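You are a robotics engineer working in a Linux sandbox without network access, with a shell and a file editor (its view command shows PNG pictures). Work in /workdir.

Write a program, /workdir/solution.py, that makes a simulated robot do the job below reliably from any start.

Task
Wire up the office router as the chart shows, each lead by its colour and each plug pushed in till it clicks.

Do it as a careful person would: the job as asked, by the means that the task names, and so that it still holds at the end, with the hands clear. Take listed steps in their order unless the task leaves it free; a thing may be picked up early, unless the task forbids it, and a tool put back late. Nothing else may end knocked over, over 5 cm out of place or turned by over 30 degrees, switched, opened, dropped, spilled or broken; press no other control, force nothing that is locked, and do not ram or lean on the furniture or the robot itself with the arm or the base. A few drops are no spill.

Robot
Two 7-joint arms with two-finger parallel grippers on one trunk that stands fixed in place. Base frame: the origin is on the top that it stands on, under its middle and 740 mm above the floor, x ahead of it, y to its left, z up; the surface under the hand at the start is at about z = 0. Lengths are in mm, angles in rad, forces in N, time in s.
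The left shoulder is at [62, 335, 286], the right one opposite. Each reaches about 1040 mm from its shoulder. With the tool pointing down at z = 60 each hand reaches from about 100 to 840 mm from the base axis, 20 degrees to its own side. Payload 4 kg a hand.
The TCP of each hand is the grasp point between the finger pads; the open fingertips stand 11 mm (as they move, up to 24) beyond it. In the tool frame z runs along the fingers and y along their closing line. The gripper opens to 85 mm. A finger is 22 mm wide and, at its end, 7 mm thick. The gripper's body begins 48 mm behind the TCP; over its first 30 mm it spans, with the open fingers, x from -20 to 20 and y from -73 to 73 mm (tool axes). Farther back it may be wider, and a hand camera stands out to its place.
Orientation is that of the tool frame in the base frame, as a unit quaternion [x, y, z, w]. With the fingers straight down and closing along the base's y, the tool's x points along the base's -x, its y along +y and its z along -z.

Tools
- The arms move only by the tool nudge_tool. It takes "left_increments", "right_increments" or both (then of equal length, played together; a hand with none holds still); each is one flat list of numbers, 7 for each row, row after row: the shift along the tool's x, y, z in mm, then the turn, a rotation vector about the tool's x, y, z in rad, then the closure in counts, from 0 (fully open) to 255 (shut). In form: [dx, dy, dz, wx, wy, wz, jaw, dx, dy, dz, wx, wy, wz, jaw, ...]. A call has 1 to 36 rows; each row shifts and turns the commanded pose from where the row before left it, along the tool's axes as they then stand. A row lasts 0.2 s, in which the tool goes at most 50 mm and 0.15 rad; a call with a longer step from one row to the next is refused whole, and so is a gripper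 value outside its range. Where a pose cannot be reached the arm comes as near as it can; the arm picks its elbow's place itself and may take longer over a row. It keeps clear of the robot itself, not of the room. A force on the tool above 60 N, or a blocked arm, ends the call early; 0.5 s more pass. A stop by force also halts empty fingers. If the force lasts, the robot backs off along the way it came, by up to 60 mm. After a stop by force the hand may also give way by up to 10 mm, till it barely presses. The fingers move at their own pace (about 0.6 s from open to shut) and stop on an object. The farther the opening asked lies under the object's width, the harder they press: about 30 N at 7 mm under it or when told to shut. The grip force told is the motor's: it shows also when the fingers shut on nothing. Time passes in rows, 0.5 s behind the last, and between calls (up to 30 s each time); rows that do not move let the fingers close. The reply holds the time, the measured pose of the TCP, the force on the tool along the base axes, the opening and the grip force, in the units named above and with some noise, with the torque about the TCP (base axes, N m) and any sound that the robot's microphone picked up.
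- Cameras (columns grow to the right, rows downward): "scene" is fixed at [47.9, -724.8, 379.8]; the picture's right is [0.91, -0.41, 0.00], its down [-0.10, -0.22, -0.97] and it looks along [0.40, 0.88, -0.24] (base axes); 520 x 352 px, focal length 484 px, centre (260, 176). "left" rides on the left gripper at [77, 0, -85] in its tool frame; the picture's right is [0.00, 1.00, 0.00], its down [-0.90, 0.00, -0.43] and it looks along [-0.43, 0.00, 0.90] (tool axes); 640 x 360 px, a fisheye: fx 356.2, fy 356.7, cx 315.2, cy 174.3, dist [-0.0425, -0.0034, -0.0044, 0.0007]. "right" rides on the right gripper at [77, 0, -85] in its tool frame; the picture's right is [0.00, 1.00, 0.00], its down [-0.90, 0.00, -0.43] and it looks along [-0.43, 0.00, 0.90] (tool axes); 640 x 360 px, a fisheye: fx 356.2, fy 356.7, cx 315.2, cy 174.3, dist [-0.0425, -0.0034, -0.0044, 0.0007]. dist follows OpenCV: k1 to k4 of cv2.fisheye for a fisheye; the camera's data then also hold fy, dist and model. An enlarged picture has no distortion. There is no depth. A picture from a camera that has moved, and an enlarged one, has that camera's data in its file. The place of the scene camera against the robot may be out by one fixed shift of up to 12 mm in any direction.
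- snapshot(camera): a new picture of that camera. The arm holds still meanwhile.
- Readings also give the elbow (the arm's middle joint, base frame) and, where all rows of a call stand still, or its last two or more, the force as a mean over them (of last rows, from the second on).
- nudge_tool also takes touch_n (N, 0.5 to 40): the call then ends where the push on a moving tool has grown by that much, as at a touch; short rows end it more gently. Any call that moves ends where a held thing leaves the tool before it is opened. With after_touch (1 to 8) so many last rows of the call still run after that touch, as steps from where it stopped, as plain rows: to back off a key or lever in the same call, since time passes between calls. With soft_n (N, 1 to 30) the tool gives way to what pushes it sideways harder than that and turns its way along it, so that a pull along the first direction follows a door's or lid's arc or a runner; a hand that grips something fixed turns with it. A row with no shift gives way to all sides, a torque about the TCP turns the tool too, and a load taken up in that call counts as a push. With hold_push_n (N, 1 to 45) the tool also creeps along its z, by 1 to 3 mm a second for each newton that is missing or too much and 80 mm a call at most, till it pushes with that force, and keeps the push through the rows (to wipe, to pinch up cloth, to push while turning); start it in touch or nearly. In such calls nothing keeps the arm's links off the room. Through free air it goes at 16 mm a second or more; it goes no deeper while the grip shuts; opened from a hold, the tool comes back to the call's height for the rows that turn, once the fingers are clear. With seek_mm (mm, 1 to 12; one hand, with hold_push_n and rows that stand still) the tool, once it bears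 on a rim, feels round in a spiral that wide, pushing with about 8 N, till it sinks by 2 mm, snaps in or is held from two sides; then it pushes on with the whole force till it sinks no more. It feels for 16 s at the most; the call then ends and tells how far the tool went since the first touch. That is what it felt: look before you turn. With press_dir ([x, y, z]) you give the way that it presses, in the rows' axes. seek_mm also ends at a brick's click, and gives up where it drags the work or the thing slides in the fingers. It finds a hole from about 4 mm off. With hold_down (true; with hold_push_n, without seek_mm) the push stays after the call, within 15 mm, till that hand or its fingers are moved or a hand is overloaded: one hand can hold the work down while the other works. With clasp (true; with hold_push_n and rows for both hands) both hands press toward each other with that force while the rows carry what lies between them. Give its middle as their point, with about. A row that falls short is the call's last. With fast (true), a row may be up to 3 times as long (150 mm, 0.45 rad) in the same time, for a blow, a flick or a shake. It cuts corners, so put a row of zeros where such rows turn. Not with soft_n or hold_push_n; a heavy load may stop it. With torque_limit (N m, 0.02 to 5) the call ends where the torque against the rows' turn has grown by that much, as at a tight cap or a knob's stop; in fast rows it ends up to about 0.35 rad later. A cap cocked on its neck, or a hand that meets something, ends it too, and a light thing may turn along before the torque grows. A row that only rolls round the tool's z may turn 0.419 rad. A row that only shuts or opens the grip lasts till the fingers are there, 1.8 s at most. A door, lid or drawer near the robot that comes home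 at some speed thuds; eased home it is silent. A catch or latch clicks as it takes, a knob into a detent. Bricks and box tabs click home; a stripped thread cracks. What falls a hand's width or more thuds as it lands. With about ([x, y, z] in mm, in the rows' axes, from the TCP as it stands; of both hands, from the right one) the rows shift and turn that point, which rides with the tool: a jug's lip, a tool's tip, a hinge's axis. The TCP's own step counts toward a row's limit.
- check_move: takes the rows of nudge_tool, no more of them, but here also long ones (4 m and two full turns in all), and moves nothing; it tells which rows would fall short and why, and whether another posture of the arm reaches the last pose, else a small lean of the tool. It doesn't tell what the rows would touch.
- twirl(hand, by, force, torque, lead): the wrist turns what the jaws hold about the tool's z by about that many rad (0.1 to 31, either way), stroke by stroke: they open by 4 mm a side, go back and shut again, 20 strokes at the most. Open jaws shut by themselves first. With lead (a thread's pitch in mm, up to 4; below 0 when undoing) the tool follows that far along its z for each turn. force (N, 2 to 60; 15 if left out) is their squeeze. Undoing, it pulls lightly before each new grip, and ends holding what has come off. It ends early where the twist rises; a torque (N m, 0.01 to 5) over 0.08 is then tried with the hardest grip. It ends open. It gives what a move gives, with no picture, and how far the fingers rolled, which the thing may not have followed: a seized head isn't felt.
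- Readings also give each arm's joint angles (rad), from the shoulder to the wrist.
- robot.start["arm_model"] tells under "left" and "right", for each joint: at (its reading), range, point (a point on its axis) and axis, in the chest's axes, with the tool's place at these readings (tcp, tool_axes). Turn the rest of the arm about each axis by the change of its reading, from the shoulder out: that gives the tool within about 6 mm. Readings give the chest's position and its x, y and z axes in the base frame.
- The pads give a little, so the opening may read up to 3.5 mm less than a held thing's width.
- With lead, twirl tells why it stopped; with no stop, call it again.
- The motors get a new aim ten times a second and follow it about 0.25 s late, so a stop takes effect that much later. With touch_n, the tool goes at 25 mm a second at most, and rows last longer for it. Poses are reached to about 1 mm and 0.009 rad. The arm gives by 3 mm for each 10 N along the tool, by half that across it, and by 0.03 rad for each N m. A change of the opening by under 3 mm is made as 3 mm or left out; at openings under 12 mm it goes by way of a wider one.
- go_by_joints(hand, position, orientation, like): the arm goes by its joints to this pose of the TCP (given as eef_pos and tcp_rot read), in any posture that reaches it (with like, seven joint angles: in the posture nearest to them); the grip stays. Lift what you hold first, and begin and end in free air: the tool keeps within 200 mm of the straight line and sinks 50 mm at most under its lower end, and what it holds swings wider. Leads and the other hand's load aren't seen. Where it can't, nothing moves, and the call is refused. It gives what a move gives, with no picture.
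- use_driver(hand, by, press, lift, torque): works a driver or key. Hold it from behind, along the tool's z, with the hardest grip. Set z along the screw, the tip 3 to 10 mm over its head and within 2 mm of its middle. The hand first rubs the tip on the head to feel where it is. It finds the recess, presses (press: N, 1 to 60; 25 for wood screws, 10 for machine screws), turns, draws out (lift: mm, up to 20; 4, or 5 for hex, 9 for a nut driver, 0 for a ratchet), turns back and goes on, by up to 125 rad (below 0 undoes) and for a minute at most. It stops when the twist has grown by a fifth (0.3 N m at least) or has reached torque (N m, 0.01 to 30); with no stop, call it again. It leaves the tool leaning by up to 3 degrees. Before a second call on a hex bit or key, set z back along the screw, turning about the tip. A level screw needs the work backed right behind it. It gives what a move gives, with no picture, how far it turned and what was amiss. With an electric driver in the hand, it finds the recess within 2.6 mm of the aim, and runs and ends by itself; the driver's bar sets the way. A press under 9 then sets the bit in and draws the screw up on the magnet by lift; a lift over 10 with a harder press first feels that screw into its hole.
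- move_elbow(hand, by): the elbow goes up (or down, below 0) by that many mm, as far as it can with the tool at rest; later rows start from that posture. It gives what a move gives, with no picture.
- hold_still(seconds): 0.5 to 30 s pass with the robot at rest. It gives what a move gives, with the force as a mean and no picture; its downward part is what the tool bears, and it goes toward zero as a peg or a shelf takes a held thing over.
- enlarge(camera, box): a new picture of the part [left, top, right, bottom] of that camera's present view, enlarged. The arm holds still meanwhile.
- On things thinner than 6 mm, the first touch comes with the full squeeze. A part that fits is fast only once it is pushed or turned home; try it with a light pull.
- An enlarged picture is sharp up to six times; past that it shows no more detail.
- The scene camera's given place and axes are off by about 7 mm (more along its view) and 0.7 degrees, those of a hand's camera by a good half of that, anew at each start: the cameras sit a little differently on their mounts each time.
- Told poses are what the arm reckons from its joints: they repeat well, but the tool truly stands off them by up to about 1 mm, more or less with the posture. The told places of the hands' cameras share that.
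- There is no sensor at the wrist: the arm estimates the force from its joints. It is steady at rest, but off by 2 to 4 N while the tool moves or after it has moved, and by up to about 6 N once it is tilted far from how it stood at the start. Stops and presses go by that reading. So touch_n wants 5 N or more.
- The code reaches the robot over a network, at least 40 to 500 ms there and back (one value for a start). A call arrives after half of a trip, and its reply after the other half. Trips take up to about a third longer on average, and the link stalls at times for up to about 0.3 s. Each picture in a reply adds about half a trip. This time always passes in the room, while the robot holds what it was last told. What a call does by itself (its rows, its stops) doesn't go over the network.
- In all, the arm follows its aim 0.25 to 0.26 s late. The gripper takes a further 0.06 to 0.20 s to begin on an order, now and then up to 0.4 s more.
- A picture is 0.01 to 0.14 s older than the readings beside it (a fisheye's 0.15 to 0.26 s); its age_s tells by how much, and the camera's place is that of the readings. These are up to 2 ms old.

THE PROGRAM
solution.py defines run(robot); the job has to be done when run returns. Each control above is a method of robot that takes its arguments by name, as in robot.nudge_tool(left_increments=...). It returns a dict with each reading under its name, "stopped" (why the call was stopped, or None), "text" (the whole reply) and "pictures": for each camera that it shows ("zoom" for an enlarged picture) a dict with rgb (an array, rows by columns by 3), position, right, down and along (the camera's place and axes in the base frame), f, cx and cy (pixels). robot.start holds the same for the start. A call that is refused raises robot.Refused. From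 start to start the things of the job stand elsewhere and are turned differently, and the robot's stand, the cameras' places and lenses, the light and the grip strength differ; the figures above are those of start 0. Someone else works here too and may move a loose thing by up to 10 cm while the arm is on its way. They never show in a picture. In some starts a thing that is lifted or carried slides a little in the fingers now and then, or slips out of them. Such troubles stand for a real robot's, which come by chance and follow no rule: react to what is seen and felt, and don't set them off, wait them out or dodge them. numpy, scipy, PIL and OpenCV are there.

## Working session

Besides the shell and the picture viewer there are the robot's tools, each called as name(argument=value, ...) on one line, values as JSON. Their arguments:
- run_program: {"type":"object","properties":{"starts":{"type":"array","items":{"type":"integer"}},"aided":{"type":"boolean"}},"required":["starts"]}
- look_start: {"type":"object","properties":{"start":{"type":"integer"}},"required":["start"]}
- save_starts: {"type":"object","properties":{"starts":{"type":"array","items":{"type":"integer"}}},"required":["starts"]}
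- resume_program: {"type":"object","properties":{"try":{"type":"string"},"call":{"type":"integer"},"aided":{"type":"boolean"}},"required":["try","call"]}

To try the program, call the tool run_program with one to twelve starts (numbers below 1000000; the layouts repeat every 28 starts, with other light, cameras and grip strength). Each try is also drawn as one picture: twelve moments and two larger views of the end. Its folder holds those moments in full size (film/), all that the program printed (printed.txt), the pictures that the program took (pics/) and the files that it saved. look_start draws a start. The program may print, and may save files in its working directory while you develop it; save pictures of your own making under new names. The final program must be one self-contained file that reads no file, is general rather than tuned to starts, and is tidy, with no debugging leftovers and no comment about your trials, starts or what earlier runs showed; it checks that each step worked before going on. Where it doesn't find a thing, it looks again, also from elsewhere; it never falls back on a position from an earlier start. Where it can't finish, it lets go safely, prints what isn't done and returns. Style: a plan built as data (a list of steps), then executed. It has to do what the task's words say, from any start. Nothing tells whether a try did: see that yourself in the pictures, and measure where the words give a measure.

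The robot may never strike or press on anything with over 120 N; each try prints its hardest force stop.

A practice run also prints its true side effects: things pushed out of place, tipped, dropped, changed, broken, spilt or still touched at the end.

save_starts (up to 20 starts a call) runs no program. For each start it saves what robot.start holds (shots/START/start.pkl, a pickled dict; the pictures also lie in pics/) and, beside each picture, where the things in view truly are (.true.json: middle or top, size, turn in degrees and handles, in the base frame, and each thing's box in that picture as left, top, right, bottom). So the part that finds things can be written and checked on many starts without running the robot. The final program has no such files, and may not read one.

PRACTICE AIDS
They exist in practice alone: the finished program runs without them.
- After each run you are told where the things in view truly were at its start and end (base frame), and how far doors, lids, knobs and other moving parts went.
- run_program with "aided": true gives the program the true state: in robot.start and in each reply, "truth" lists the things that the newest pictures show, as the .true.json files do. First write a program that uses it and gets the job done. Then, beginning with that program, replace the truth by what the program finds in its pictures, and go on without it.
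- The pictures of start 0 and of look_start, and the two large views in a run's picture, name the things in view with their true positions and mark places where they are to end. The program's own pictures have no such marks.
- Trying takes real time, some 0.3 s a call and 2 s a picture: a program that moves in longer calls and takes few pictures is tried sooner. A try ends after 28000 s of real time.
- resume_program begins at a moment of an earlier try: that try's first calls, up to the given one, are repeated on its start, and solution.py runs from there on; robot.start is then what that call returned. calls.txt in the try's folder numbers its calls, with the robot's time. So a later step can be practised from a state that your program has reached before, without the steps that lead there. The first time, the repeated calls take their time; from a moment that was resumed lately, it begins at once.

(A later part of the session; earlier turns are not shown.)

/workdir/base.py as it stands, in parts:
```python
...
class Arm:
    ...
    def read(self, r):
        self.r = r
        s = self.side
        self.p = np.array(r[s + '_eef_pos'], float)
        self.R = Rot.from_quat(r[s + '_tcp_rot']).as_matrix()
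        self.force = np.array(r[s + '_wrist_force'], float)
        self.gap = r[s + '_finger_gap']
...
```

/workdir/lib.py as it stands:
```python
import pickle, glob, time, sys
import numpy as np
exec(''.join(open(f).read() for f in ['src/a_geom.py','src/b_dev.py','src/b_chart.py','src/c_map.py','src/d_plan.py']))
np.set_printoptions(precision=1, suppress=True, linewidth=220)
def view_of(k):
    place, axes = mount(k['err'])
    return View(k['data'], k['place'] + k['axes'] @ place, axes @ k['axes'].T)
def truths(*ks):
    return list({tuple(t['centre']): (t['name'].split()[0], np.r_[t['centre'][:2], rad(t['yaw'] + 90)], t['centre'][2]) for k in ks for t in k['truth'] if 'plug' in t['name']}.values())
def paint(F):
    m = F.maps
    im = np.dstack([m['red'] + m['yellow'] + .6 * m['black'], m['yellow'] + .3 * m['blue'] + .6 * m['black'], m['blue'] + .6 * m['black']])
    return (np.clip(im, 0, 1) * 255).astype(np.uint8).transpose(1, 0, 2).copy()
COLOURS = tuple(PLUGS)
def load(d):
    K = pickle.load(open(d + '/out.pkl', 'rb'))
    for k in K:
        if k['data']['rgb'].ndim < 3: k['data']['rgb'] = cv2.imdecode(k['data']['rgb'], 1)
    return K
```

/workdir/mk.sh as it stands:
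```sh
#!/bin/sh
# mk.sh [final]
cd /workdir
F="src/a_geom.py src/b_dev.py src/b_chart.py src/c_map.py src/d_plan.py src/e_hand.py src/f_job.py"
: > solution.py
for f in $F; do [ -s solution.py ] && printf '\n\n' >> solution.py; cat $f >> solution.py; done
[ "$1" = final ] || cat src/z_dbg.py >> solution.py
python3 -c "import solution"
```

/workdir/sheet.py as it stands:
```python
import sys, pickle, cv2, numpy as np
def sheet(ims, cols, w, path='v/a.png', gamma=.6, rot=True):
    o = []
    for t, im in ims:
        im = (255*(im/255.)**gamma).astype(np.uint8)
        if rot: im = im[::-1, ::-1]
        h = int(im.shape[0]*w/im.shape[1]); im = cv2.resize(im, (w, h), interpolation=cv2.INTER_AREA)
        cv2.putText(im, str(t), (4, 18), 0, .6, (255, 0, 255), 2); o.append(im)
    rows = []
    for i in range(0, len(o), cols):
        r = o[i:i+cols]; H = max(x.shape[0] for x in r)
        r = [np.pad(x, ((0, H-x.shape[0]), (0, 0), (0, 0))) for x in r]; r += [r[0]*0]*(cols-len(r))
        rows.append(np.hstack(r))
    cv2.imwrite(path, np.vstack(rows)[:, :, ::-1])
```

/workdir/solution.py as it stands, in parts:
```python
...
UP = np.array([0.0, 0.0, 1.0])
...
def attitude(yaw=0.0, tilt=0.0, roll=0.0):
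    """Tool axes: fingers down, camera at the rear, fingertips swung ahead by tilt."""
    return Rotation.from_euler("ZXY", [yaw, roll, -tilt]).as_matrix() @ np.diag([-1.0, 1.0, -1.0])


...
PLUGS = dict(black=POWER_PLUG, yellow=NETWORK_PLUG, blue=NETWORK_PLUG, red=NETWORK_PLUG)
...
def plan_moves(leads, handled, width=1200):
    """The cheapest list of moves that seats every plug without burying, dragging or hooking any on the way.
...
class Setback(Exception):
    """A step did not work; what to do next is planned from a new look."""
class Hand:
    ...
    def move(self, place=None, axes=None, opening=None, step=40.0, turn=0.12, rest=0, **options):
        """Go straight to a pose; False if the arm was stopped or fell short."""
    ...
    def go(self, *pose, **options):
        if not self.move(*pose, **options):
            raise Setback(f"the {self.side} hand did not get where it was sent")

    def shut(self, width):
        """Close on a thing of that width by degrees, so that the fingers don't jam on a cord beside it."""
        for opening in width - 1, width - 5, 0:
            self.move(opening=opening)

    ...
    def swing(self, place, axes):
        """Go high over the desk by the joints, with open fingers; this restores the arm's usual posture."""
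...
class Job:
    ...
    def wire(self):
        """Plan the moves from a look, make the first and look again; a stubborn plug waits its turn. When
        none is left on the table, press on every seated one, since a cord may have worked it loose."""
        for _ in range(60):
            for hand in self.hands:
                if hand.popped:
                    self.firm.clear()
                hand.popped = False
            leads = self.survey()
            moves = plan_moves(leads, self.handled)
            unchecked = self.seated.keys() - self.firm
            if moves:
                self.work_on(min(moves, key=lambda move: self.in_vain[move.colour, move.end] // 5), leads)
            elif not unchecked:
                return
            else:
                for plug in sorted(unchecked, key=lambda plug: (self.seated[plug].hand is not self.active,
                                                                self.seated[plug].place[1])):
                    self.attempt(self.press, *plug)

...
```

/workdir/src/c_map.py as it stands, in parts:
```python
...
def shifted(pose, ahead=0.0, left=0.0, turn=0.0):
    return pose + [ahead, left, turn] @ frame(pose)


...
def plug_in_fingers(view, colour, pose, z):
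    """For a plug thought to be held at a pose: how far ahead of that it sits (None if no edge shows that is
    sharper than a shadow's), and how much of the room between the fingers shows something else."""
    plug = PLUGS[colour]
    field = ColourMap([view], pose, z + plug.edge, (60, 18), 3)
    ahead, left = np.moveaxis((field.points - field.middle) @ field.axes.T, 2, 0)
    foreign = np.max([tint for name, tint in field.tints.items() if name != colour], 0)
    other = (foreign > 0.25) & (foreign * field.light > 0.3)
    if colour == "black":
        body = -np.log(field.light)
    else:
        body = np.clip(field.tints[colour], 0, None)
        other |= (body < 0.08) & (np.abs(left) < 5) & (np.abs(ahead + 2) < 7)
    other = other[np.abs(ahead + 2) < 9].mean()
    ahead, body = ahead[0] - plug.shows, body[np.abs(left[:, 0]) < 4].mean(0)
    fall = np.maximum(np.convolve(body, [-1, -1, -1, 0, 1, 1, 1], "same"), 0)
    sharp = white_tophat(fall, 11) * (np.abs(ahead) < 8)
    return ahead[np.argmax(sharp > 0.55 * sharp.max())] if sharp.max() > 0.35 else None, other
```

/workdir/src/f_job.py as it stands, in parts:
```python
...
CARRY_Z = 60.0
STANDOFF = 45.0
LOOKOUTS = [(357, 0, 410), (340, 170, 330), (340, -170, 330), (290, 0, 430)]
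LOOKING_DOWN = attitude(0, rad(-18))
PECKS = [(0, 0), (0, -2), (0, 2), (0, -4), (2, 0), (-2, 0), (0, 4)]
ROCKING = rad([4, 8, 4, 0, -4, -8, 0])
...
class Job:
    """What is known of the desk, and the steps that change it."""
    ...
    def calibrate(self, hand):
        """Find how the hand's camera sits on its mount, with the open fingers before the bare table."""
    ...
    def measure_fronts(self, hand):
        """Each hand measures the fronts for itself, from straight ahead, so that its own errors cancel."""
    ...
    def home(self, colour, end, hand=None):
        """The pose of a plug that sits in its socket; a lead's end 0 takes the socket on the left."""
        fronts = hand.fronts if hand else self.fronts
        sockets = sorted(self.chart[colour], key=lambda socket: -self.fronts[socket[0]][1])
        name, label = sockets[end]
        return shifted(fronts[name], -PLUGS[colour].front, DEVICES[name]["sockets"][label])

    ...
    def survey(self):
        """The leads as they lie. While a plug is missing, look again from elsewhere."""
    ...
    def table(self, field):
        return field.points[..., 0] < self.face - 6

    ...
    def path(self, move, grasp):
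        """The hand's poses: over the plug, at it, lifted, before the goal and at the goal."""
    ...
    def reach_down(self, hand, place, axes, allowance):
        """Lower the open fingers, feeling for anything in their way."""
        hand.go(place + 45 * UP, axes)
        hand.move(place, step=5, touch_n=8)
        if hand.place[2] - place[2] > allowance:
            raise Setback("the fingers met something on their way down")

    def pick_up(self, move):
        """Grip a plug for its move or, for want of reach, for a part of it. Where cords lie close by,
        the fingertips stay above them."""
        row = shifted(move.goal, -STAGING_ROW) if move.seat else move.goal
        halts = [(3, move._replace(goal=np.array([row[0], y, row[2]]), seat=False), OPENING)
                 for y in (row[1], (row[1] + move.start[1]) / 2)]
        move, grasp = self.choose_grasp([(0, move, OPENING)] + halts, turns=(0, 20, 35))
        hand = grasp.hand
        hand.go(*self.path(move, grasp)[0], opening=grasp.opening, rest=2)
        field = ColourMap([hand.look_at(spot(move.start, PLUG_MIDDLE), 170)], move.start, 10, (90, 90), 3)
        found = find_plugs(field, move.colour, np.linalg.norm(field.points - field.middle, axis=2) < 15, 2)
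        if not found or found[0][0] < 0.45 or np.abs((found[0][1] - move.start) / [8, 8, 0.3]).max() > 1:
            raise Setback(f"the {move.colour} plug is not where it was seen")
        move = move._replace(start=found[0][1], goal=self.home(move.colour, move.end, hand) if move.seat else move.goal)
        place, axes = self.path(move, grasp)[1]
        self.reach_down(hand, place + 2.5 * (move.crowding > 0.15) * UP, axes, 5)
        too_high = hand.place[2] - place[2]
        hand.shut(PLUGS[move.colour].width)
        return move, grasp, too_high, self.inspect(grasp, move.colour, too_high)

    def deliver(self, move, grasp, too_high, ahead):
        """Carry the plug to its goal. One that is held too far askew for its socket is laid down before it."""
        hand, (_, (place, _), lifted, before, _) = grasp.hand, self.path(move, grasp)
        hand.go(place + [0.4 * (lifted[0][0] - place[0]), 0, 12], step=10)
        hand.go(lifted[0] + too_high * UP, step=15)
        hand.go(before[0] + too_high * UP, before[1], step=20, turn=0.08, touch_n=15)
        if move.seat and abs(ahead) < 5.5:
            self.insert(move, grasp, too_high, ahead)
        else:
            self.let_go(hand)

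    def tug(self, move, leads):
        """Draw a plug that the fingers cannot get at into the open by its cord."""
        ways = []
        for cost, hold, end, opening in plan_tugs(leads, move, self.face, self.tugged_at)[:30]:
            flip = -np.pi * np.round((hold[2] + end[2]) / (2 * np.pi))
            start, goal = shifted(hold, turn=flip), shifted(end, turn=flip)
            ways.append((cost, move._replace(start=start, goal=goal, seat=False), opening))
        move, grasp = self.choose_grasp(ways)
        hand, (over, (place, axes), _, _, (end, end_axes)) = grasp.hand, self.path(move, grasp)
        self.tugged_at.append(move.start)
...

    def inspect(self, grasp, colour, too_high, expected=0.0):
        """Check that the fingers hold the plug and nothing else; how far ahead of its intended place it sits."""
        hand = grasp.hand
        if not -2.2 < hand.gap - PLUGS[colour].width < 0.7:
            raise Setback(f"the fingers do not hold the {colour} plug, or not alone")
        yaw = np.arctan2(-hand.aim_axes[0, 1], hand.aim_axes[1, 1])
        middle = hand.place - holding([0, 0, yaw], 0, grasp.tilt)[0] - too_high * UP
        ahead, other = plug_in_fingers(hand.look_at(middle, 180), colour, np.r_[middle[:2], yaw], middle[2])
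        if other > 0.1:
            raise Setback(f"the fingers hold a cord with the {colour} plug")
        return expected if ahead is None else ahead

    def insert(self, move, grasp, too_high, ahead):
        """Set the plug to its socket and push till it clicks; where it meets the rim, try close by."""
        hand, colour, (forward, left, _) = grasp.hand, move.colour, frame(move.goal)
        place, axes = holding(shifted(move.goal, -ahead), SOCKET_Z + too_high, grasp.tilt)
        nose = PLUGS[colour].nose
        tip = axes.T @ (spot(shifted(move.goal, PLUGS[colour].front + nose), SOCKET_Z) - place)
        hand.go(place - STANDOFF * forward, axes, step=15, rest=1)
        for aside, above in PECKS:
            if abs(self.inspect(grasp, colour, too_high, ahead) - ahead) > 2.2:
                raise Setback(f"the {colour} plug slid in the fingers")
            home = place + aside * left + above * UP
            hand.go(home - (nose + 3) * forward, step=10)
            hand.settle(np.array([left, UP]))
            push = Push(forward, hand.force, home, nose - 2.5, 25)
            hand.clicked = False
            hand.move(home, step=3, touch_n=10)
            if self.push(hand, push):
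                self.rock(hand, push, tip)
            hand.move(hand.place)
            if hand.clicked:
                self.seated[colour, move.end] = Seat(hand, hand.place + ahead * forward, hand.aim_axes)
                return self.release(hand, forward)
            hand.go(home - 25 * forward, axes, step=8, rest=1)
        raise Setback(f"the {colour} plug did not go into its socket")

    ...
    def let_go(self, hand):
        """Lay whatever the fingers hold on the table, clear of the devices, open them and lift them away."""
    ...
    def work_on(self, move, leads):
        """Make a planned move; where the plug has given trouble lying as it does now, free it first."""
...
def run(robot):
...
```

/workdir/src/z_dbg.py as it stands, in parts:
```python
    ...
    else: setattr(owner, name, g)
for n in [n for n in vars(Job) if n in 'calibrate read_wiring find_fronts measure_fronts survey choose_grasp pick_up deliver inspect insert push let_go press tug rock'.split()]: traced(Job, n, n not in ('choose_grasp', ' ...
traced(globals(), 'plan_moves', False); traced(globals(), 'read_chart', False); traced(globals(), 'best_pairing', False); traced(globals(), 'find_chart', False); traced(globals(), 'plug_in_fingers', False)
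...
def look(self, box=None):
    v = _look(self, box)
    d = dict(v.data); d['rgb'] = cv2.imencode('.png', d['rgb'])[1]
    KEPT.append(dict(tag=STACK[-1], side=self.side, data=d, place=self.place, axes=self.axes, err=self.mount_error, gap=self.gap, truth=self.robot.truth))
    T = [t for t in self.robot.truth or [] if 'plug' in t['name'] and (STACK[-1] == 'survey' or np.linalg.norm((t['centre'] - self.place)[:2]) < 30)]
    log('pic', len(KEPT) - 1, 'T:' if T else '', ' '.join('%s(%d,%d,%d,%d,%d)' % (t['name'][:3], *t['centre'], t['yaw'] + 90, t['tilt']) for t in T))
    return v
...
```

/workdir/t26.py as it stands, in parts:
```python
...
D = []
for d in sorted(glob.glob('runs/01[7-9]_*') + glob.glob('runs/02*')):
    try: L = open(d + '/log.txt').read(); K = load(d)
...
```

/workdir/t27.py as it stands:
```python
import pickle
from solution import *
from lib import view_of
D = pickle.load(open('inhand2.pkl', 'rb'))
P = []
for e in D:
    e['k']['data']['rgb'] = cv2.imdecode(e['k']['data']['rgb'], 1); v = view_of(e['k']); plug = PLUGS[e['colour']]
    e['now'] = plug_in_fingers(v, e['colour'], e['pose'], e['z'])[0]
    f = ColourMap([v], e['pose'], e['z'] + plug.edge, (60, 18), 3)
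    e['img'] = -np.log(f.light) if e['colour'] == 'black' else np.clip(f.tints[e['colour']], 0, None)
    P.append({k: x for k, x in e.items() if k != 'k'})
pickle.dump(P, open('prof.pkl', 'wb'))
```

View /workdir/v/a.png

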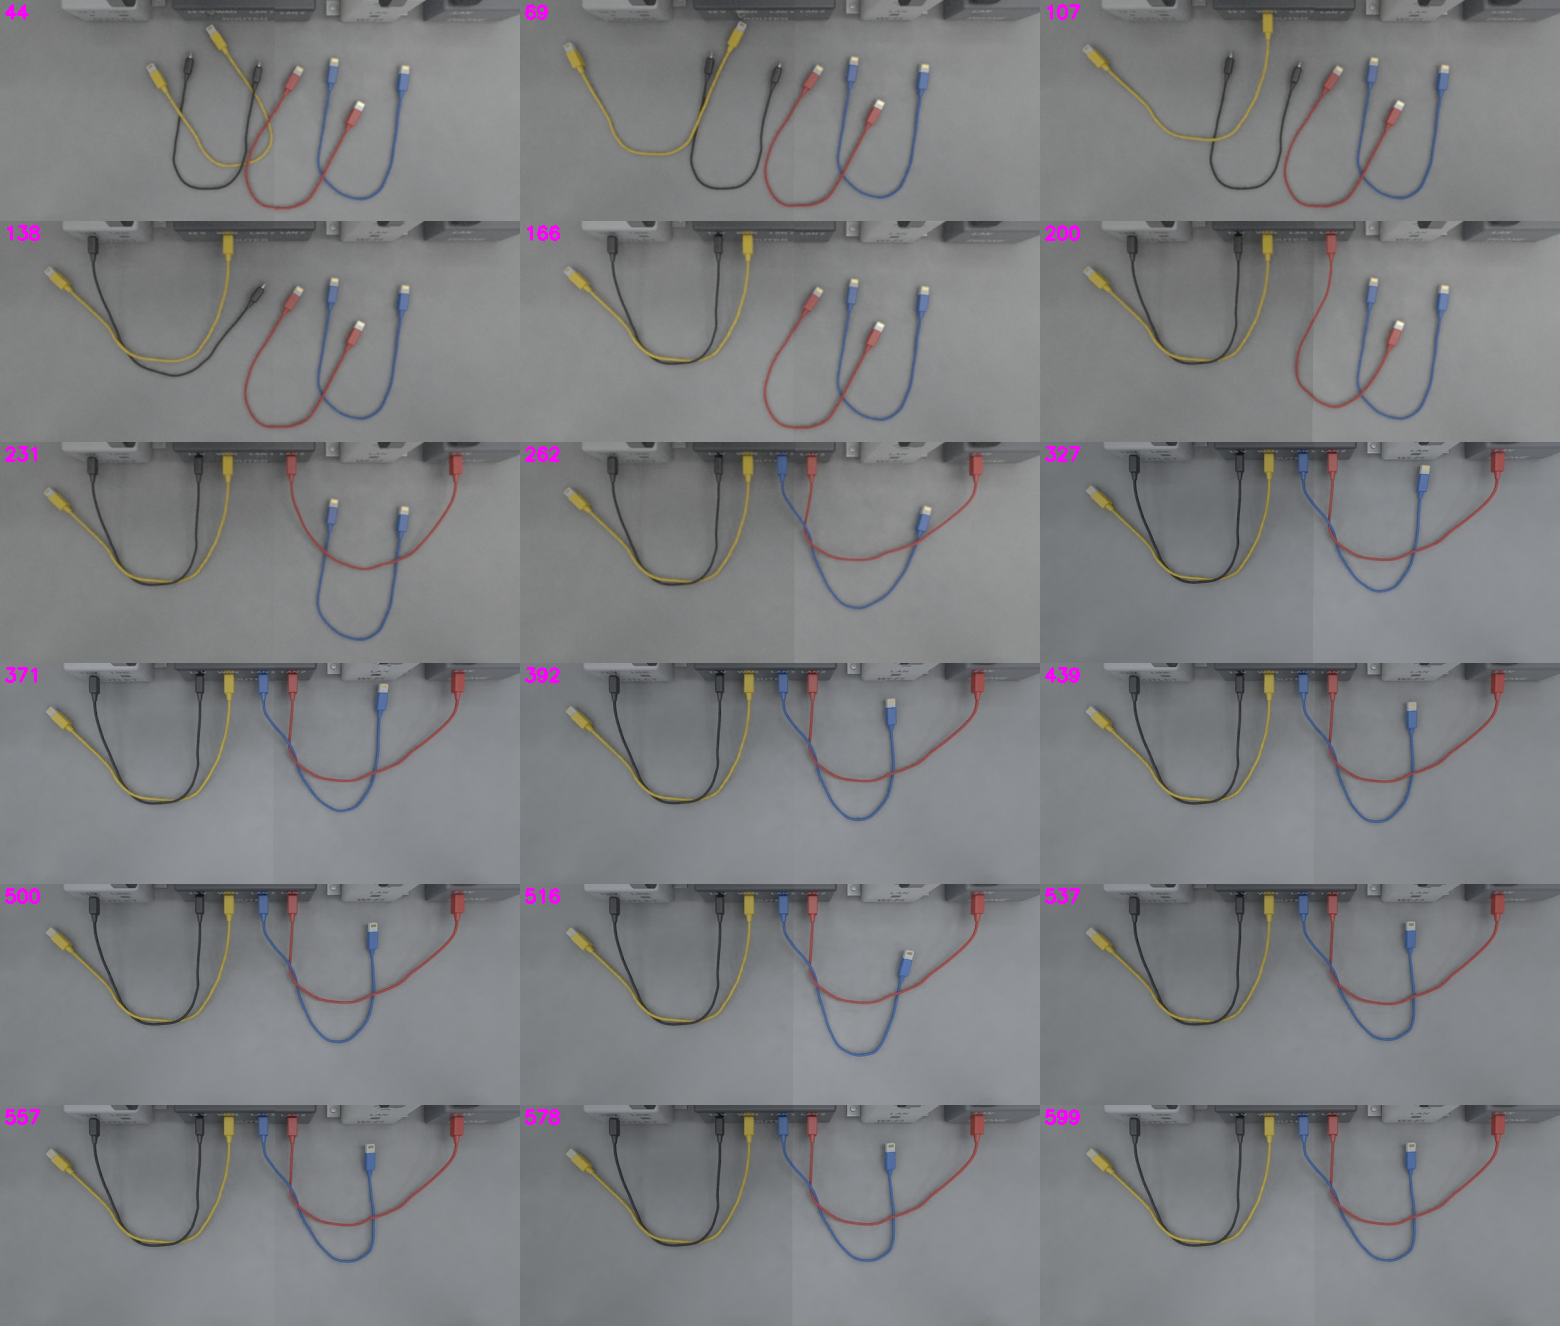

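```bash
cd /workdir && ls runs/029_start1013/pics | grep zoom.png | tr -d '_zoom.png' | sort -n | awk '$1>255 && $1<640' | tr '\n' ' '; python3 - <<'E'
import glob, json, subprocess
F = sorted(glob.glob('runs/029_start1013/pics/*_zoom.json'), key=lambda f: int(f.split('/')[-1].split('_')[0]))
ids = [int(f.split('/')[-1].split('_')[0]) for f in F if json.load(open(f))['position'][2] < 175]
ids = [i for i in ids if 255 < i < 640]; print(ids)
subprocess.run(['python3', 'show2.py', '029_start1013'] + [str(i) for i in ids[:20]])
E
```

```text
262 263 268 274 280 302 319 327 328 331 338 343 363 371 372 375 381 392 393 396 403 408 430 439 440 443 449 454 478 492 500 501 516 517 520 526 537 538 541 547 557 558 561 568 578 579 582 588 599 600 603 609 619 620 623 630 [274, 280, 302, 319, 338, 343, 363, 381, 403, 408, 430, 449, 454, 478, 492, 526, 547, 568, 588, 609, 630]
```

View /workdir/v/a.png

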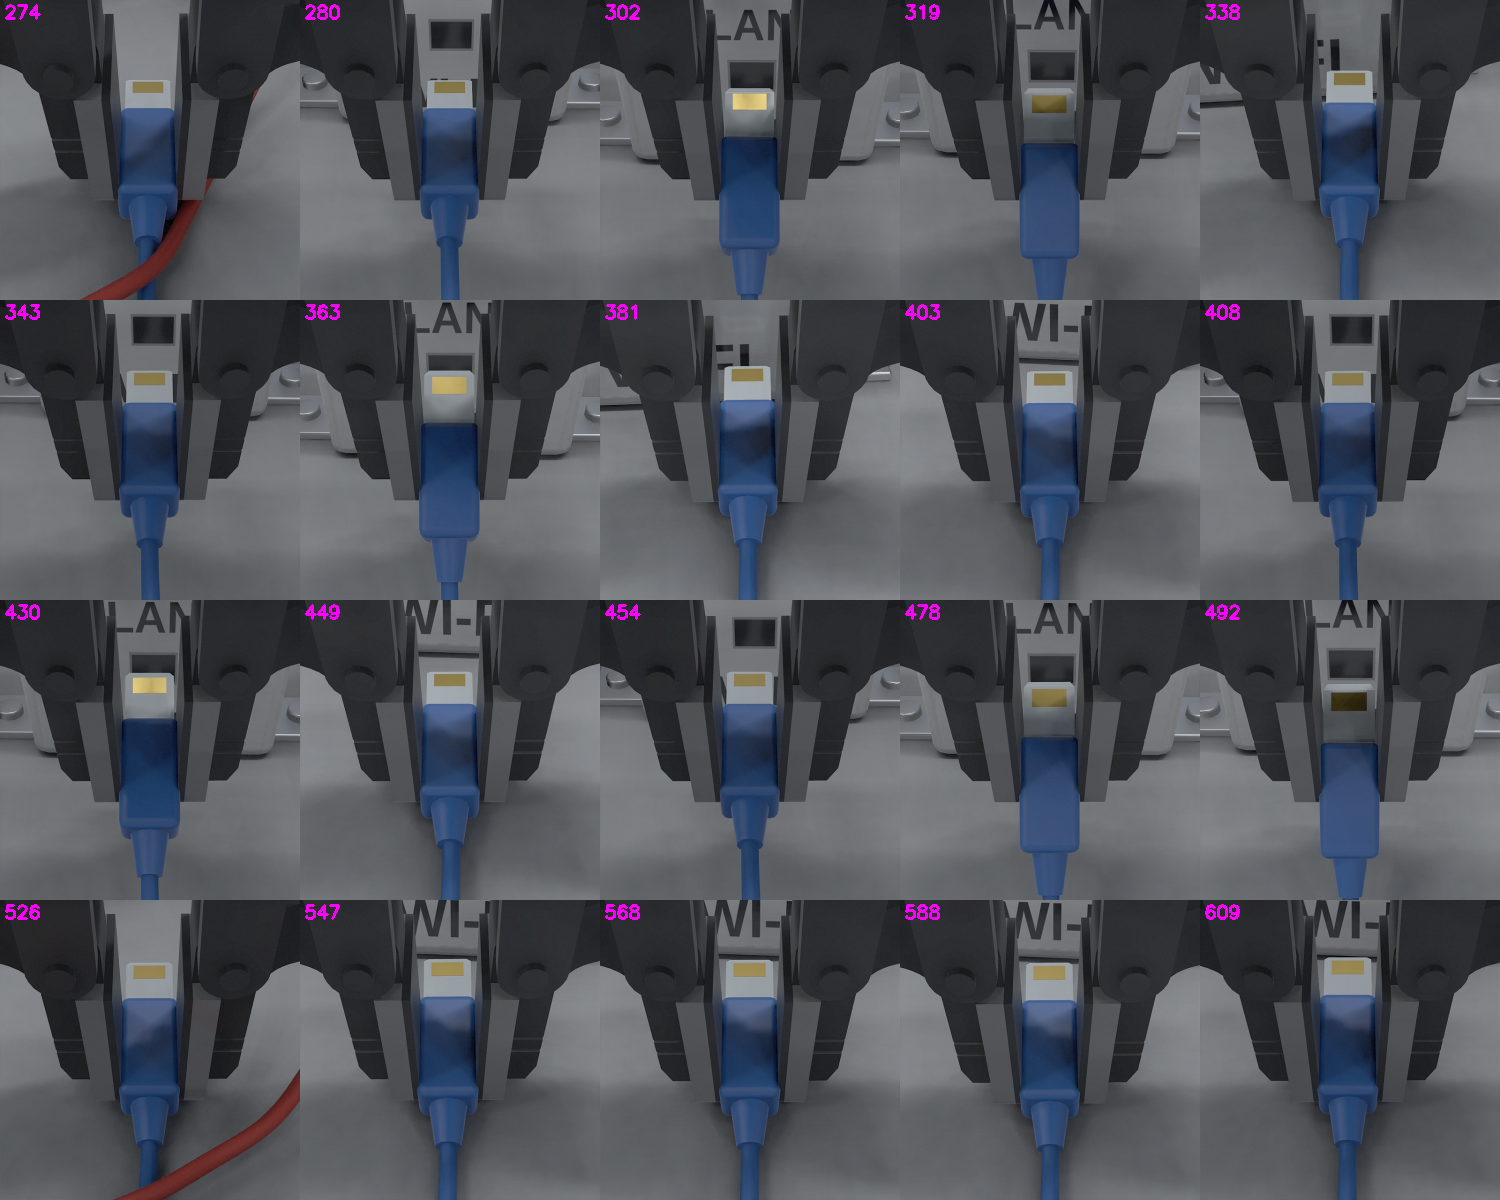

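```bash
cd /workdir && ./mk.sh && sed -i 's/for _ in range(60):/for _ in range(11):/' solution.py && grep -c "range(11)" solution.py
```

```text
1
```

run_program(starts=[1013], aided=true)

```text
start 1013: the program ran to its end; ended at 623 s after 452 calls; force stops 0; side effects: none; picture: runs/030_start1013/film.png
truly, at the start (base frame, mm): black lead middle [252.0, 75.0, 4.0]; black plug middle [373.0, 108.0, 7.0], turned -101.0 degrees; black plug middle [359.0, 2.0, 7.0], turned -101.0 degrees; yellow lead middle [285.0, 45.0, 3.0]; yellow plug middle [354.0, 156.0, 7.0], turned -58.0 degrees; yellow plug middle [414.0, 63.0, 7.0], turned -57.0 degrees; blue lead middle [240.0, -153.0, 3.0]; blue plug middle [362.0, -114.0, 7.0], turned -99.0 degrees; blue plug middle [351.0, -224.0, 7.0], turned -97.0 degrees; red lead middle [221.0, -43.0, 5.0]; red plug middle [351.0, -52.0, 7.0], turned -120.0 degrees; red plug middle [296.0, -147.0, 7.0], turned -118.0 degrees; chart middle [662.0, 153.0, 170.0], turned -86.0 degrees
truly, at the end (base frame, mm): black lead middle [319.0, 165.0, 18.0]; black plug middle [431.0, 243.0, 36.0], turned -90.0 degrees; black plug middle [431.0, 88.0, 36.0], turned -90.0 degrees; yellow lead middle [319.0, 123.0, 17.0]; yellow plug middle [433.0, 197.0, 36.0], turned -90.0 degrees; yellow plug middle [433.0, 45.0, 36.0], turned -90.0 degrees; blue lead middle [324.0, -107.0, 18.0]; blue plug middle [433.0, -5.0, 36.0], turned -90.0 degrees; blue plug middle [433.0, -170.0, 36.0], turned -90.0 degrees; red lead middle [334.0, -153.0, 22.0]; red plug middle [433.0, -48.0, 36.0], turned -90.0 degrees; red plug middle [433.0, -290.0, 36.0], turned -90.0 degrees; volume knob middle [395.0, -556.0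, 8.0], turned 0.0 degrees; divide keycap middle [338.0, -556.0, 6.0], turned -81.0 degrees; four keycap middle [416.0, -608.0, 6.0], turned -89.0 degrees; times keycap middle [364.0, -608.0, 6.0], turned -100.0 degrees
Setback: the blue plug slid in the fingers.
```

```bash
cd /workdir && python3 brief.py -a '030_*' | grep -v ^press | cut -c1-200; n=$(grep -n "slid in" runs/030_start1013/log.txt | head -1 | cut -d: -f1); sed -n "$((n-75)),$((n+12))p" runs/030_start1013/log.txt | sed 's/ J \[.*//; s/stopped in row/ST/; s/the force on the tool changed by as much as was asked.*/touch/' | grep -v '>plug_in\|>push\|=push False' | cut -c1-150
```

```text
== runs/030_start1013
10 carries 8 presses
pick_up [(yellow0 [352.7 155.6 31.7]->[384.5 316.6] stage 0.03), (right t24 r0 o22)] #38 i(0.77,0.00)
pick_up [(yellow1 [415.1 67.7 -27.3]->[434.4 44.5] SEAT 0.07), (right t13 r0 o22)] #58 i(0.43,0.00) i(0.43,0.00) t snap
pick_up [(black0 [372.2 107.5 -10.8]->[433.3 242.4] SEAT 0.00), (right t0 r0 o22)] #89 i(-0.07,0.00) i(-0.07,0.00) t snap
pick_up [(black1 [359.7 2.3 -37.1]->[433.5 87.5] SEAT 0.11), (right t0 r0 o22)] #118 i(0.60,0.00) i(0.60,0.00) snap
pick_up [(red0 [349.3 -50.8 -33.7]->[434.4 -48.5] SEAT 0.00), (right t0 r0 o22)] #145 i(0.77,0.00) i(0.77,0.00) t snap
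pick_up [(red1 [ 294.7 -148.9 -23.3]->[ 434. -290.1] SEAT 0.00), (right t13 r0 o22)] #172 i(0.77,0.00) i(0.77,0.00) t snap
pick_up [(blue0 [ 360.8 -114.1 -9.4]->[434.4 -5.5] SEAT 0.40), (right t0 r0 o22)] #200 i(0.77,0.00) i(0.77,0.00) t snap
pick_up #230 [(blue1 [ 350. -224.7 -16.3]->[ 433.7 -169.9] SEAT 1.98), (left t13 r0 o22)] i(2.43,0.00) i(2.43,0.00) t rock i(-3.23,0.00) !! the blue plug slid in the fingers t
pick_up [(blue1 [ 382.5 -174.5 3.7]->[ 433.7 -169.9] SEAT 0.00), (left t13 r0 o22)] #277 i(0.77,0.00) i(0.77,0.00) snap
pick_up [(yellow0 [384.2 309.3 47.3]->[434.1 196.4] SEAT 1.65), (left t0 r0 o22)] #307 i(1.10,0.00) i(1.43,0.00) t snap
  #227 355s r [356.9  -0.4 409.5] F [-0.2 -0.8  0.8] g 85.1   
  pic 48 T: bla(431,243,36,0,90) bla(431,88,36,0,90) yel(385,310,7,46,90) yel(433,45,36,0,90) blu(433,-5,36,0,90) blu(352,-224,7,-16,90) red(433,-48,3
  pic 49 T: bla(431,243,36,0,90) bla(431,88,36,0,90) yel(385,310,7,46,90) yel(433,45,36,0,90) blu(433,-5,36,0,90) blu(352,-224,7,-16,90) red(433,-48,3
=survey [bla in in, yel [383.  308.6  47.1] in, blu in [ 350.  -224.7  -16.3], red in in]
>plan_moves 
=plan_moves [Move(blue1 [ 350.  -224.7  -16.3]->[ 433.7 -169.9] SEAT 1.98), Move(yellow0 [383.  308.6  47.1]->[434.1 196.4] SEAT 0.00)]
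>pick_up [Move(blue1 [ 350.  -224.7  -16.3]->[ 433.7 -169.9] SEAT 1.98)]
  >choose_grasp 
    #230 361s r [ 399.8 -520.6  439.6] F [1.4 0.8 0.3] g 85.1   
    #231 365s l [357.7   0.5 409.7] F [ 1.3 -0.8 -0.9] g 85.1   
  =choose_grasp [Move(blue1 [ 350.  -224.7  -16.3]->[ 433.7 -169.9] SEAT 1.98), Grasp(left t13 r0 o22)]
  #233 368s l [ 341.2 -221.8  151.5] F [ 0.8 -0.7  0.4] g 21.4   
  pic 50 T: blu(352,-224,7,-16,90)
  #235 369s l [ 344.6 -222.    75.4] F [ 1.1 -0.1  0.4] g 21.4   
  #236 371s l [ 345.7 -222.2   30.6] F [ 1.5 -1.1  1.8] g 21.4   
  #237 372s l [ 345.9 -222.3   30.2] F [ 0.7 -1.3  2.2] g 13.9   
  #238 373s l [ 345.3 -221.9   30.2] F [ 0.8 -0.9  1. ] g 13.9   
  #239 374s l [ 345.5 -221.9   30.2] F [ 0.9 -0.9  0.8] g 13.9   
  >inspect [Grasp(left t13 r0 o22), blue, 2.89]
    pic 51 T: blu(351,-224,8,-17,97)
    =plug_in_fingers [2.43, 0.00]
  =inspect 2.43
=pick_up [Move(blue1 [ 353.2 -224.7  -16.5]->[ 434.1 -169.9] SEAT 1.98), Grasp(left t13 r0 o22), 2.89, 2.43]
>deliver 
  #241 375s l [ 345.  -221.2   39.4] F [ 1.1 -1.2 -0.7] g 13.9   
  #242 376s l [ 344.7 -221.8   84.2] F [ 1.4 -0.9 -2.3] g 13.9   
  #243 380s l [ 380.  -171.4   83.9] F [ 2.4  0.  -0.7] g 13.9   
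  >insert [Move(blue1 [ 353.2 -224.7  -16.5]->[ 434.1 -169.9] SEAT 1.98), Grasp(left t13 r0 o22), 2.89, 2.43]
    #244 381s l [ 377.3 -170.9   59.6] F [ 1.2  0.2 -0.4] g 13.9   
    >inspect [Grasp(left t13 r0 o22), blue, 2.89, 2.43]
      pic 52 T: blu(383,-171,38,0,97)
      =plug_in_fingers [2.43, 0.00]
    =inspect 2.43
    #246 383s l [ 406.5 -170.9   59.3] F [ 1.7 -0.4 -1.2] g 13.9   
    #247 383s l [ 406.6 -170.4   60.1] F [ 1.6 -1.8 -0.9] g 13.9   
    #248 385s l [ 414.8 -170.9   59.9] F [-0.3 -0.4 -0.6] g 13.9  ST 6 (left hand): touch
      #249 386s l [ 414.9 -170.6   59.7] F [-4.1 -0.5 -0.5] g 13.9   
      #250 387s l [ 415.  -170.5   59.8] F [-8.3 -1.1 -0.5] g 13.9   
      #251 388s l [ 415.1 -170.6   59.9] F [-12.1   0.1   0.7] g 13.9   
      #252 388s l [ 415.2 -170.9   59.7] F [-16.4   1.7   1.9] g 13.9   
      #253 389s l [ 415.4 -170.8   59.6] F [-21.    1.6   2.6] g 13.9   
      #254 390s l [ 415.6 -170.8   59.7] F [-25.6   1.3   2.6] g 13.9   
    =push True
    >rock [left, [1. 0. 0.] [ 1.6 -1.8 -0.9] [ 422.8 -170.1   60.1], [-29.7   0.   31.6]]
      #255 391s l [ 415.  -170.9   56.5] F [-23.4   0.7   0.8] g 13.9   
        #256 392s l [ 416.1 -170.9   55.7] F [-25.9  -0.1  -0.5] g 13.9   
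      =push True
      #257 393s l [ 416.2 -170.5   52.2] F [-23.1   0.4  -0.2] g 13.9   
        #258 394s l [ 417.6 -170.2   51.4] F [-26.2  -0.4  -1. ] g 13.9   
      =push True
      #259 395s l [ 419.1 -170.2   52.9] F [-25.3  -1.   -5.1] g 13.9   
      =push True
      #260 396s l [ 420.1 -170.3   54.9] F [-23.4  -0.5  -5.3] g 13.9   
        #261 396s l [ 422.4 -170.2   53.8] F [-25.1  -0.4  -6.3] g 13.9   
      =push True
      #262 397s l [ 423.6 -170.2   55.2] F [-25.8  -2.1  -8.1] g 13.9   
      #263 398s l [ 423.6 -170.1   53.6] F [-24.5  -2.3  -6. ] g 13.9   
      =push True
    #264 399s l [ 422.7 -169.5   53. ] F [-0.5 -3.5 -1.4] g 13.9   
    #265 401s l [ 397.9 -169.6   60.3] F [ 2.5 -0.3 -2. ] g 13.9   
    >inspect [Grasp(left t13 r0 o22), blue, 2.89, 2.43]
      pic 53 T: blu(397,-170,38,1,111)
      =plug_in_fingers [-3.23, 0.00]
    =inspect -3.23
    !! the blue plug slid in the fingers
  !! the blue plug slid in the fingers
>let_go [left]
  #267 402s l [ 378.5 -169.2   60.3] F [ 1.4 -0.6 -1.3] g 13.9   
  #268 404s l [ 378.4 -169.7   33.8] F [ 0.6 -0.2  0.8] g 13.9  ST 7 (left hand): touch
  #269 405s l [ 378.3 -169.6   33.6] F [ 0.2 -0.3 -0.6] g 30.0   
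  #270 407s l [ 377.6 -169.2   68.6] F [ 0.4  0.  -2.1] g 30.0   
  #271 408s l [ 378.2 -168.5  150.6] F [ 2.2 -0.6 -1.1] g 60.1   
>survey []
  #272 410s l [367.4 -84.5 280.6] F [ 1.8 -0.6 -0.8] g 84.8   
  #273 412s l [356.7  -0.5 409.7] F [ 1.6 -0.4 -1.9] g 84.8   
  pic 54 T: bla(431,243,36,0,90) bla(431,88,36,0,90) yel(385,310,7,46,90) yel(433,45,36,0,90) blu(433,-5,36,0,90) blu(383,-173,7,4,90) red(433,-48,36,
  pic 55 T: bla(431,243,36,0,90) bla(431,88,36,0,90) yel(385,310,7,46,90) yel(433,45,36,0,90) blu(433,-5,36,0,90) blu(383,-173,7,4,90) red(433,-48,36,
```

```bash
cd /workdir && sed -i "s#glob.glob('runs/02\*')#glob.glob('runs/0[23]*')#" t26.py && ./mk.sh && python3 t26.py && python3 t27.py && python3 - <<'E'
import pickle, numpy as np
from scipy.ndimage import white_tophat
from solution import PLUGS
np.set_printoptions(precision=1, suppress=True, linewidth=220)
P = [e for e in pickle.load(open('prof.pkl', 'rb')) if e['true']]
F = [e for e in P if not e['second'] and e['now'] is not None]
for grp in ['black'], ['yellow', 'blue', 'red']:
    a = np.array([e['now'] for e in F if e['colour'] in grp and abs(e['true'][3]) <= 1])
    print(grp, len(a), 'flat', np.percentile(a, [0, 2, 10, 50, 90, 98, 100]), '>1.5:', (abs(a) > 1.5).sum(), '>1.2:', (abs(a) > 1.2).sum())
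    print('   pitched', [(int(e['true'][3]), round(float(e['now']), 1)) for e in F if e['colour'] in grp and 1 < abs(e['true'][3]) < 15])
left = np.arange(54) / 3 - 9
def est(e, lo):
    a = np.arange(180) / 3 - 30 - PLUGS[e['colour']].shows
    f = white_tophat(np.maximum(np.convolve(e['img'][np.abs(left) < 4].mean(0), [-1, -1, -1, 0, 1, 1, 1], 'same'), 0), 11) * (a < 8) * (a > lo)
    return round(float(a[np.argmax(f > .55 * f.max())]), 1) if f.max() > .35 else None
for e in P:
    if est(e, -8) != est(e, -16): print(e['run'], e['pic'], e['colour'], est(e, -8), est(e, -16), np.array(e['true']))
E
```

```text
1174 Counter({'black': 335, 'blue': 287, 'red': 285, 'yellow': 267})
['black'] 148 flat [-1.4 -1.1 -0.4  0.3  0.9  1.6  3.9] >1.5: 5 >1.2: 13
   pitched [(-6, -0.1), (-4, 0.9), (-5, 0.6), (-8, -1.1), (-9, -1.1), (-11, -0.1), (-12, 0.3), (-3, 0.9), (5, 1.6), (9, 3.9), (14, 2.9), (-11, -0.7), (-2, 1.3), (7, 2.3), (-7, 0.9), (-7, 0.9)]
['yellow', 'blue', 'red'] 453 flat [-2.6 -1.2 -0.6  0.4  1.1  2.1  5.4] >1.5: 23 >1.2: 43
   pitched [(-3, 0.1), (-8, 0.4), (4, 1.8), (-2, -0.9), (8, 2.1), (-2, 1.1), (2, -1.2), (-8, -0.2), (-8, 0.4), (-6, 0.8), (-9, 1.1), (-3, 0.1), (-3, -0.9), (-3, 0.4), (-2, 0.4), (-2, -0.6), (-8, -1.2), (-3, 7.1), (-2, -0.6), (-4, 0.1), (-8, -0.6), (-9, -0.9), (-6, -0.2), (-9, 1.8), (-3, -0.6), (-5, 0.4), (-2, -0.9), (-12, -0.2), (-2, 0.8), (-3, 0.4), (-4, 0.8), (-2, 1.1), (-4, -0.2), (-2, 0.1), (-2, 0.1), (-2, 0.4), (-2, 0.4), (-2, 0.8), (7, 2.4)]
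019_start94 62 blue -7.9 -8.2 [-9.9  0.   1.5 18. ]
025_start292 123 black -7.7 -8.7 [-11.2  -0.5   1.6  35. ]
027_start318 18 black -7.7 -8.4 [  0.2  -0.2 -10.9  23. ]
```

```bash
cd /workdir && python3 - <<'E'
p='src/c_map.py'; s=open(p).read()
s=s.replace("sharp = white_tophat(fall, 11) * (np.abs(ahead) < 8)", "sharp = white_tophat(fall, 11) * (ahead > -16) * (ahead < 8)")
open(p,'w').write(s)
p='src/f_job.py'; s=open(p).read()
s=s.replace('''STANDOFF = 45.0
''','''STANDOFF = 45.0
# A plug that seems to sit this far ahead in the fingers is held with its nose up.
NOSE_UP = 1.5
''')
s=s.replace('''        self.reach_down(hand, place + 2.5 * (move.crowding > 0.15) * UP, axes, 5)
        too_high = hand.place[2] - place[2]
        hand.shut(PLUGS[move.colour].width)
        return move, grasp, too_high, self.inspect(grasp, move.colour, too_high)

    def deliver(self, move, grasp, too_high, ahead):
        """Carry the plug to its goal. One that is held too far askew for its socket is laid down before it."""
''','''        self.reach_down(hand, place + 2.5 * (move.crowding > 0.15) * UP, axes, 5)
        too_high = hand.place[2] - place[2]
        hand.shut(PLUGS[move.colour].width)
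        ahead = self.inspect(grasp, move.colour, too_high, 2 * NOSE_UP)
        if move.seat and ahead > NOSE_UP:
            return self.level(move, grasp, too_high, ahead)
        return move, grasp, too_high, ahead

    def level(self, move, grasp, too_high, lift):
        """Grip a plug whose nose stands up anew, and press it flat on the table. Among other cords
        that won't do; from there it is first moved to the place before its socket."""
        hand, (place, _), before = grasp.hand, self.path(move, grasp)[1], shifted(move.goal, -STANDOFF)
        if move.crowding > 0.15 and np.hypot(*(move.start - before)[:2]) > 25:
            return move._replace(goal=before, seat=False), grasp, too_high, lift
        hand.move(opening=grasp.opening)
        hand.go(place + lift * UP)
        hand.shut(PLUGS[move.colour].width)
        hand.move(place - 5 * UP, step=2, touch_n=15)
        hand.move(hand.place)
        too_high = hand.place[2] - place[2]
        return move, grasp, too_high, self.inspect(grasp, move.colour, too_high, 0.0)

    def deliver(self, move, grasp, too_high, ahead):
        """Carry the plug to its goal: into its socket, or to a new place on the table."""
''')
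s=s.replace('''        if move.seat and abs(ahead) < 5.5:
            self.insert(move, grasp, too_high, ahead)
        else:
            self.let_go(hand)
''','''        if not move.seat:
            self.let_go(hand)
        elif abs(ahead) > 4.5:
            raise Setback(f"the {move.colour} plug is held askew")
        else:
            self.insert(move, grasp, too_high, ahead)
''')
s=s.replace('''    def inspect(self, grasp, colour, too_high, expected=0.0):
        """Check that the fingers hold the plug and nothing else; how far ahead of its intended place it sits."""''','''    def inspect(self, grasp, colour, too_high, if_unseen):
        """Check that the fingers hold the plug and nothing else; how far ahead of its intended place it sits."""''')
s=s.replace("return expected if ahead is None else ahead", "return if_unseen if ahead is None else ahead")
s=s.replace("home, nose - 2.5, 25)", "home, nose - 2.5 - max(ahead, 0), 25)")
open(p,'w').write(s)
p='src/z_dbg.py'; s=open(p).read(); s=s.replace("press tug rock'", "press tug rock level'"); open(p,'w').write(s)
E
cat > src/z_resume.py <<'E'

def _run(robot):
    robot.start = dict(robot.start, pictures={s: robot.snapshot(camera=s)['pictures'][s] for s in ('left', 'right')})
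    job = Job(robot); left, right = job.hands
    job.chart = {'black': [('OUTLET', '12 V'), ('ROUTER', '12 V')], 'yellow': [('OUTLET', 'LINE'), ('ROUTER', 'WAN')], 'blue': [('ROUTER', 'LAN 1'), ('WI-FI', 'LAN')], 'red': [('ROUTER', 'LAN 2'), ('PHONE', 'LAN')]}
    job.fronts = {n: np.array([444.6, y - 50, 0.]) for n, y in (('OUTLET', 270), ('ROUTER', 70), ('WI-FI', -120), ('PHONE', -270))}
    for h in job.hands: h.jaw = 1; h.swing([380, h.sign * 300, 400], attitude(0))
    for h in right, left: job.calibrate(h); job.measure_fronts(h)
    left.swing(LOOKOUTS[0], LOOKING_DOWN); left.look()
    for c in PLUGS:
        for e in 0, 1:
            h = job.home(c, e)
            if any(t['name'] == c + ' plug' and np.hypot(*(t['centre'][:2] - h[:2])) < 6 and t['centre'][2] > 30 for t in robot.truth): job.seated[c, e] = None
    for _ in range(5):
        job.firm = set(job.seated); leads = job.survey(); moves = plan_moves(leads, job.handled)
        if not moves: break
        job.work_on(moves[0], leads)
    job.survey()
E
./mk.sh && cat src/z_resume.py >> solution.py; awk '{a[NR]=$0; t[NR]=$4} END {for (i=1;i<NR-2;i++) if (t[i]=="go_by_joints" && t[i+1]=="enlarge" && t[i+2]=="enlarge") printf "%s ", i}' runs/029_start1013/calls.txt; echo;  awk '{t[NR]=$4; n[NR]=$1} END {for (i=1;i<NR-2;i++) if (t[i]=="go_by_joints" && t[i+1]=="enlarge" && t[i+2]=="enlarge") printf "%s ", n[i]}' runs/025_start292/calls.txt
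```

```text
34 54 87 114 139 170 198 227 289 331 351 396 455 470 490 510 530 550 570 590 610 630 650 670 690 710 730 750 770 790 810 830 850 870 890 910 930 950 970 990 1010 1030 1050 1070 1090 1110 1151 1171 1191 1211 1251 1266 1323 1343 1363 1383 1403 1423 1443 1463 
34 54 74 94 114 145 165 191 203 220 230 245 273 283 286 301 331 341 356 366 376 404 431 441 456 466 470 480 489 531 589 663 700 736 753 792 817 839 855 892 912 952 972 1008 1023 1043 1063 1083 1119 1139 1161 1178 1218 1238 1258 1297 1334 1349 1371 1391 1411 
```

resume_program(try="029_start1013", call=550, aided=true)

```text
start 1013: the program ran to its end; ended at 896 s after 140 calls; force stops 0; side effects: none; picture: runs/031_start1013/film.png
truly, at the start (base frame, mm): black lead middle [252.0, 75.0, 4.0]; black plug middle [373.0, 108.0, 7.0], turned -101.0 degrees; black plug middle [359.0, 2.0, 7.0], turned -101.0 degrees; yellow lead middle [285.0, 45.0, 3.0]; yellow plug middle [354.0, 156.0, 7.0], turned -58.0 degrees; yellow plug middle [414.0, 63.0, 7.0], turned -57.0 degrees; blue lead middle [240.0, -153.0, 3.0]; blue plug middle [362.0, -114.0, 7.0], turned -99.0 degrees; blue plug middle [351.0, -224.0, 7.0], turned -97.0 degrees; red lead middle [221.0, -43.0, 5.0]; red plug middle [351.0, -52.0, 7.0], turned -120.0 degrees; red plug middle [296.0, -147.0, 7.0], turned -118.0 degrees; chart middle [662.0, 153.0, 170.0], turned -86.0 degrees
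truly, at the end (base frame, mm): black lead middle [319.0, 163.0, 17.0]; black plug middle [431.0, 243.0, 36.0], turned -90.0 degrees; black plug middle [431.0, 88.0, 36.0], turned -90.0 degrees; yellow lead middle [312.0, 149.0, 11.0]; yellow plug middle [385.0, 310.0, 7.0], turned -44.0 degrees; yellow plug middle [433.0, 45.0, 36.0], turned -90.0 degrees; blue lead middle [266.0, -39.0, 21.0]; blue plug middle [433.0, -5.0, 36.0], turned -89.0 degrees; blue plug middle [217.0, -143.0, 9.0], turned -156.0 degrees; red lead middle [335.0, -152.0, 17.0]; red plug middle [433.0, -48.0, 36.0], turned -90.0 degrees; red plug middle [433.0, -290.0, 36.0], turned -91.0 degrees; volume knob middle [395.0, -556.0, 8.0], turned 0.0 degrees; chart middle [662.0, 153.0, 170.0], turned -86.0 degrees; divide keycap middle [338.0, -556.0, 6.0], turned -81.0 degrees; four keycap middle [416.0, -608.0, 6.0], turned -89.0 degrees
Setback: the blue plug is held askew.
Setback: the blue plug is held askew.
Setback: the fingers do not hold the blue plug, or not alone.
```

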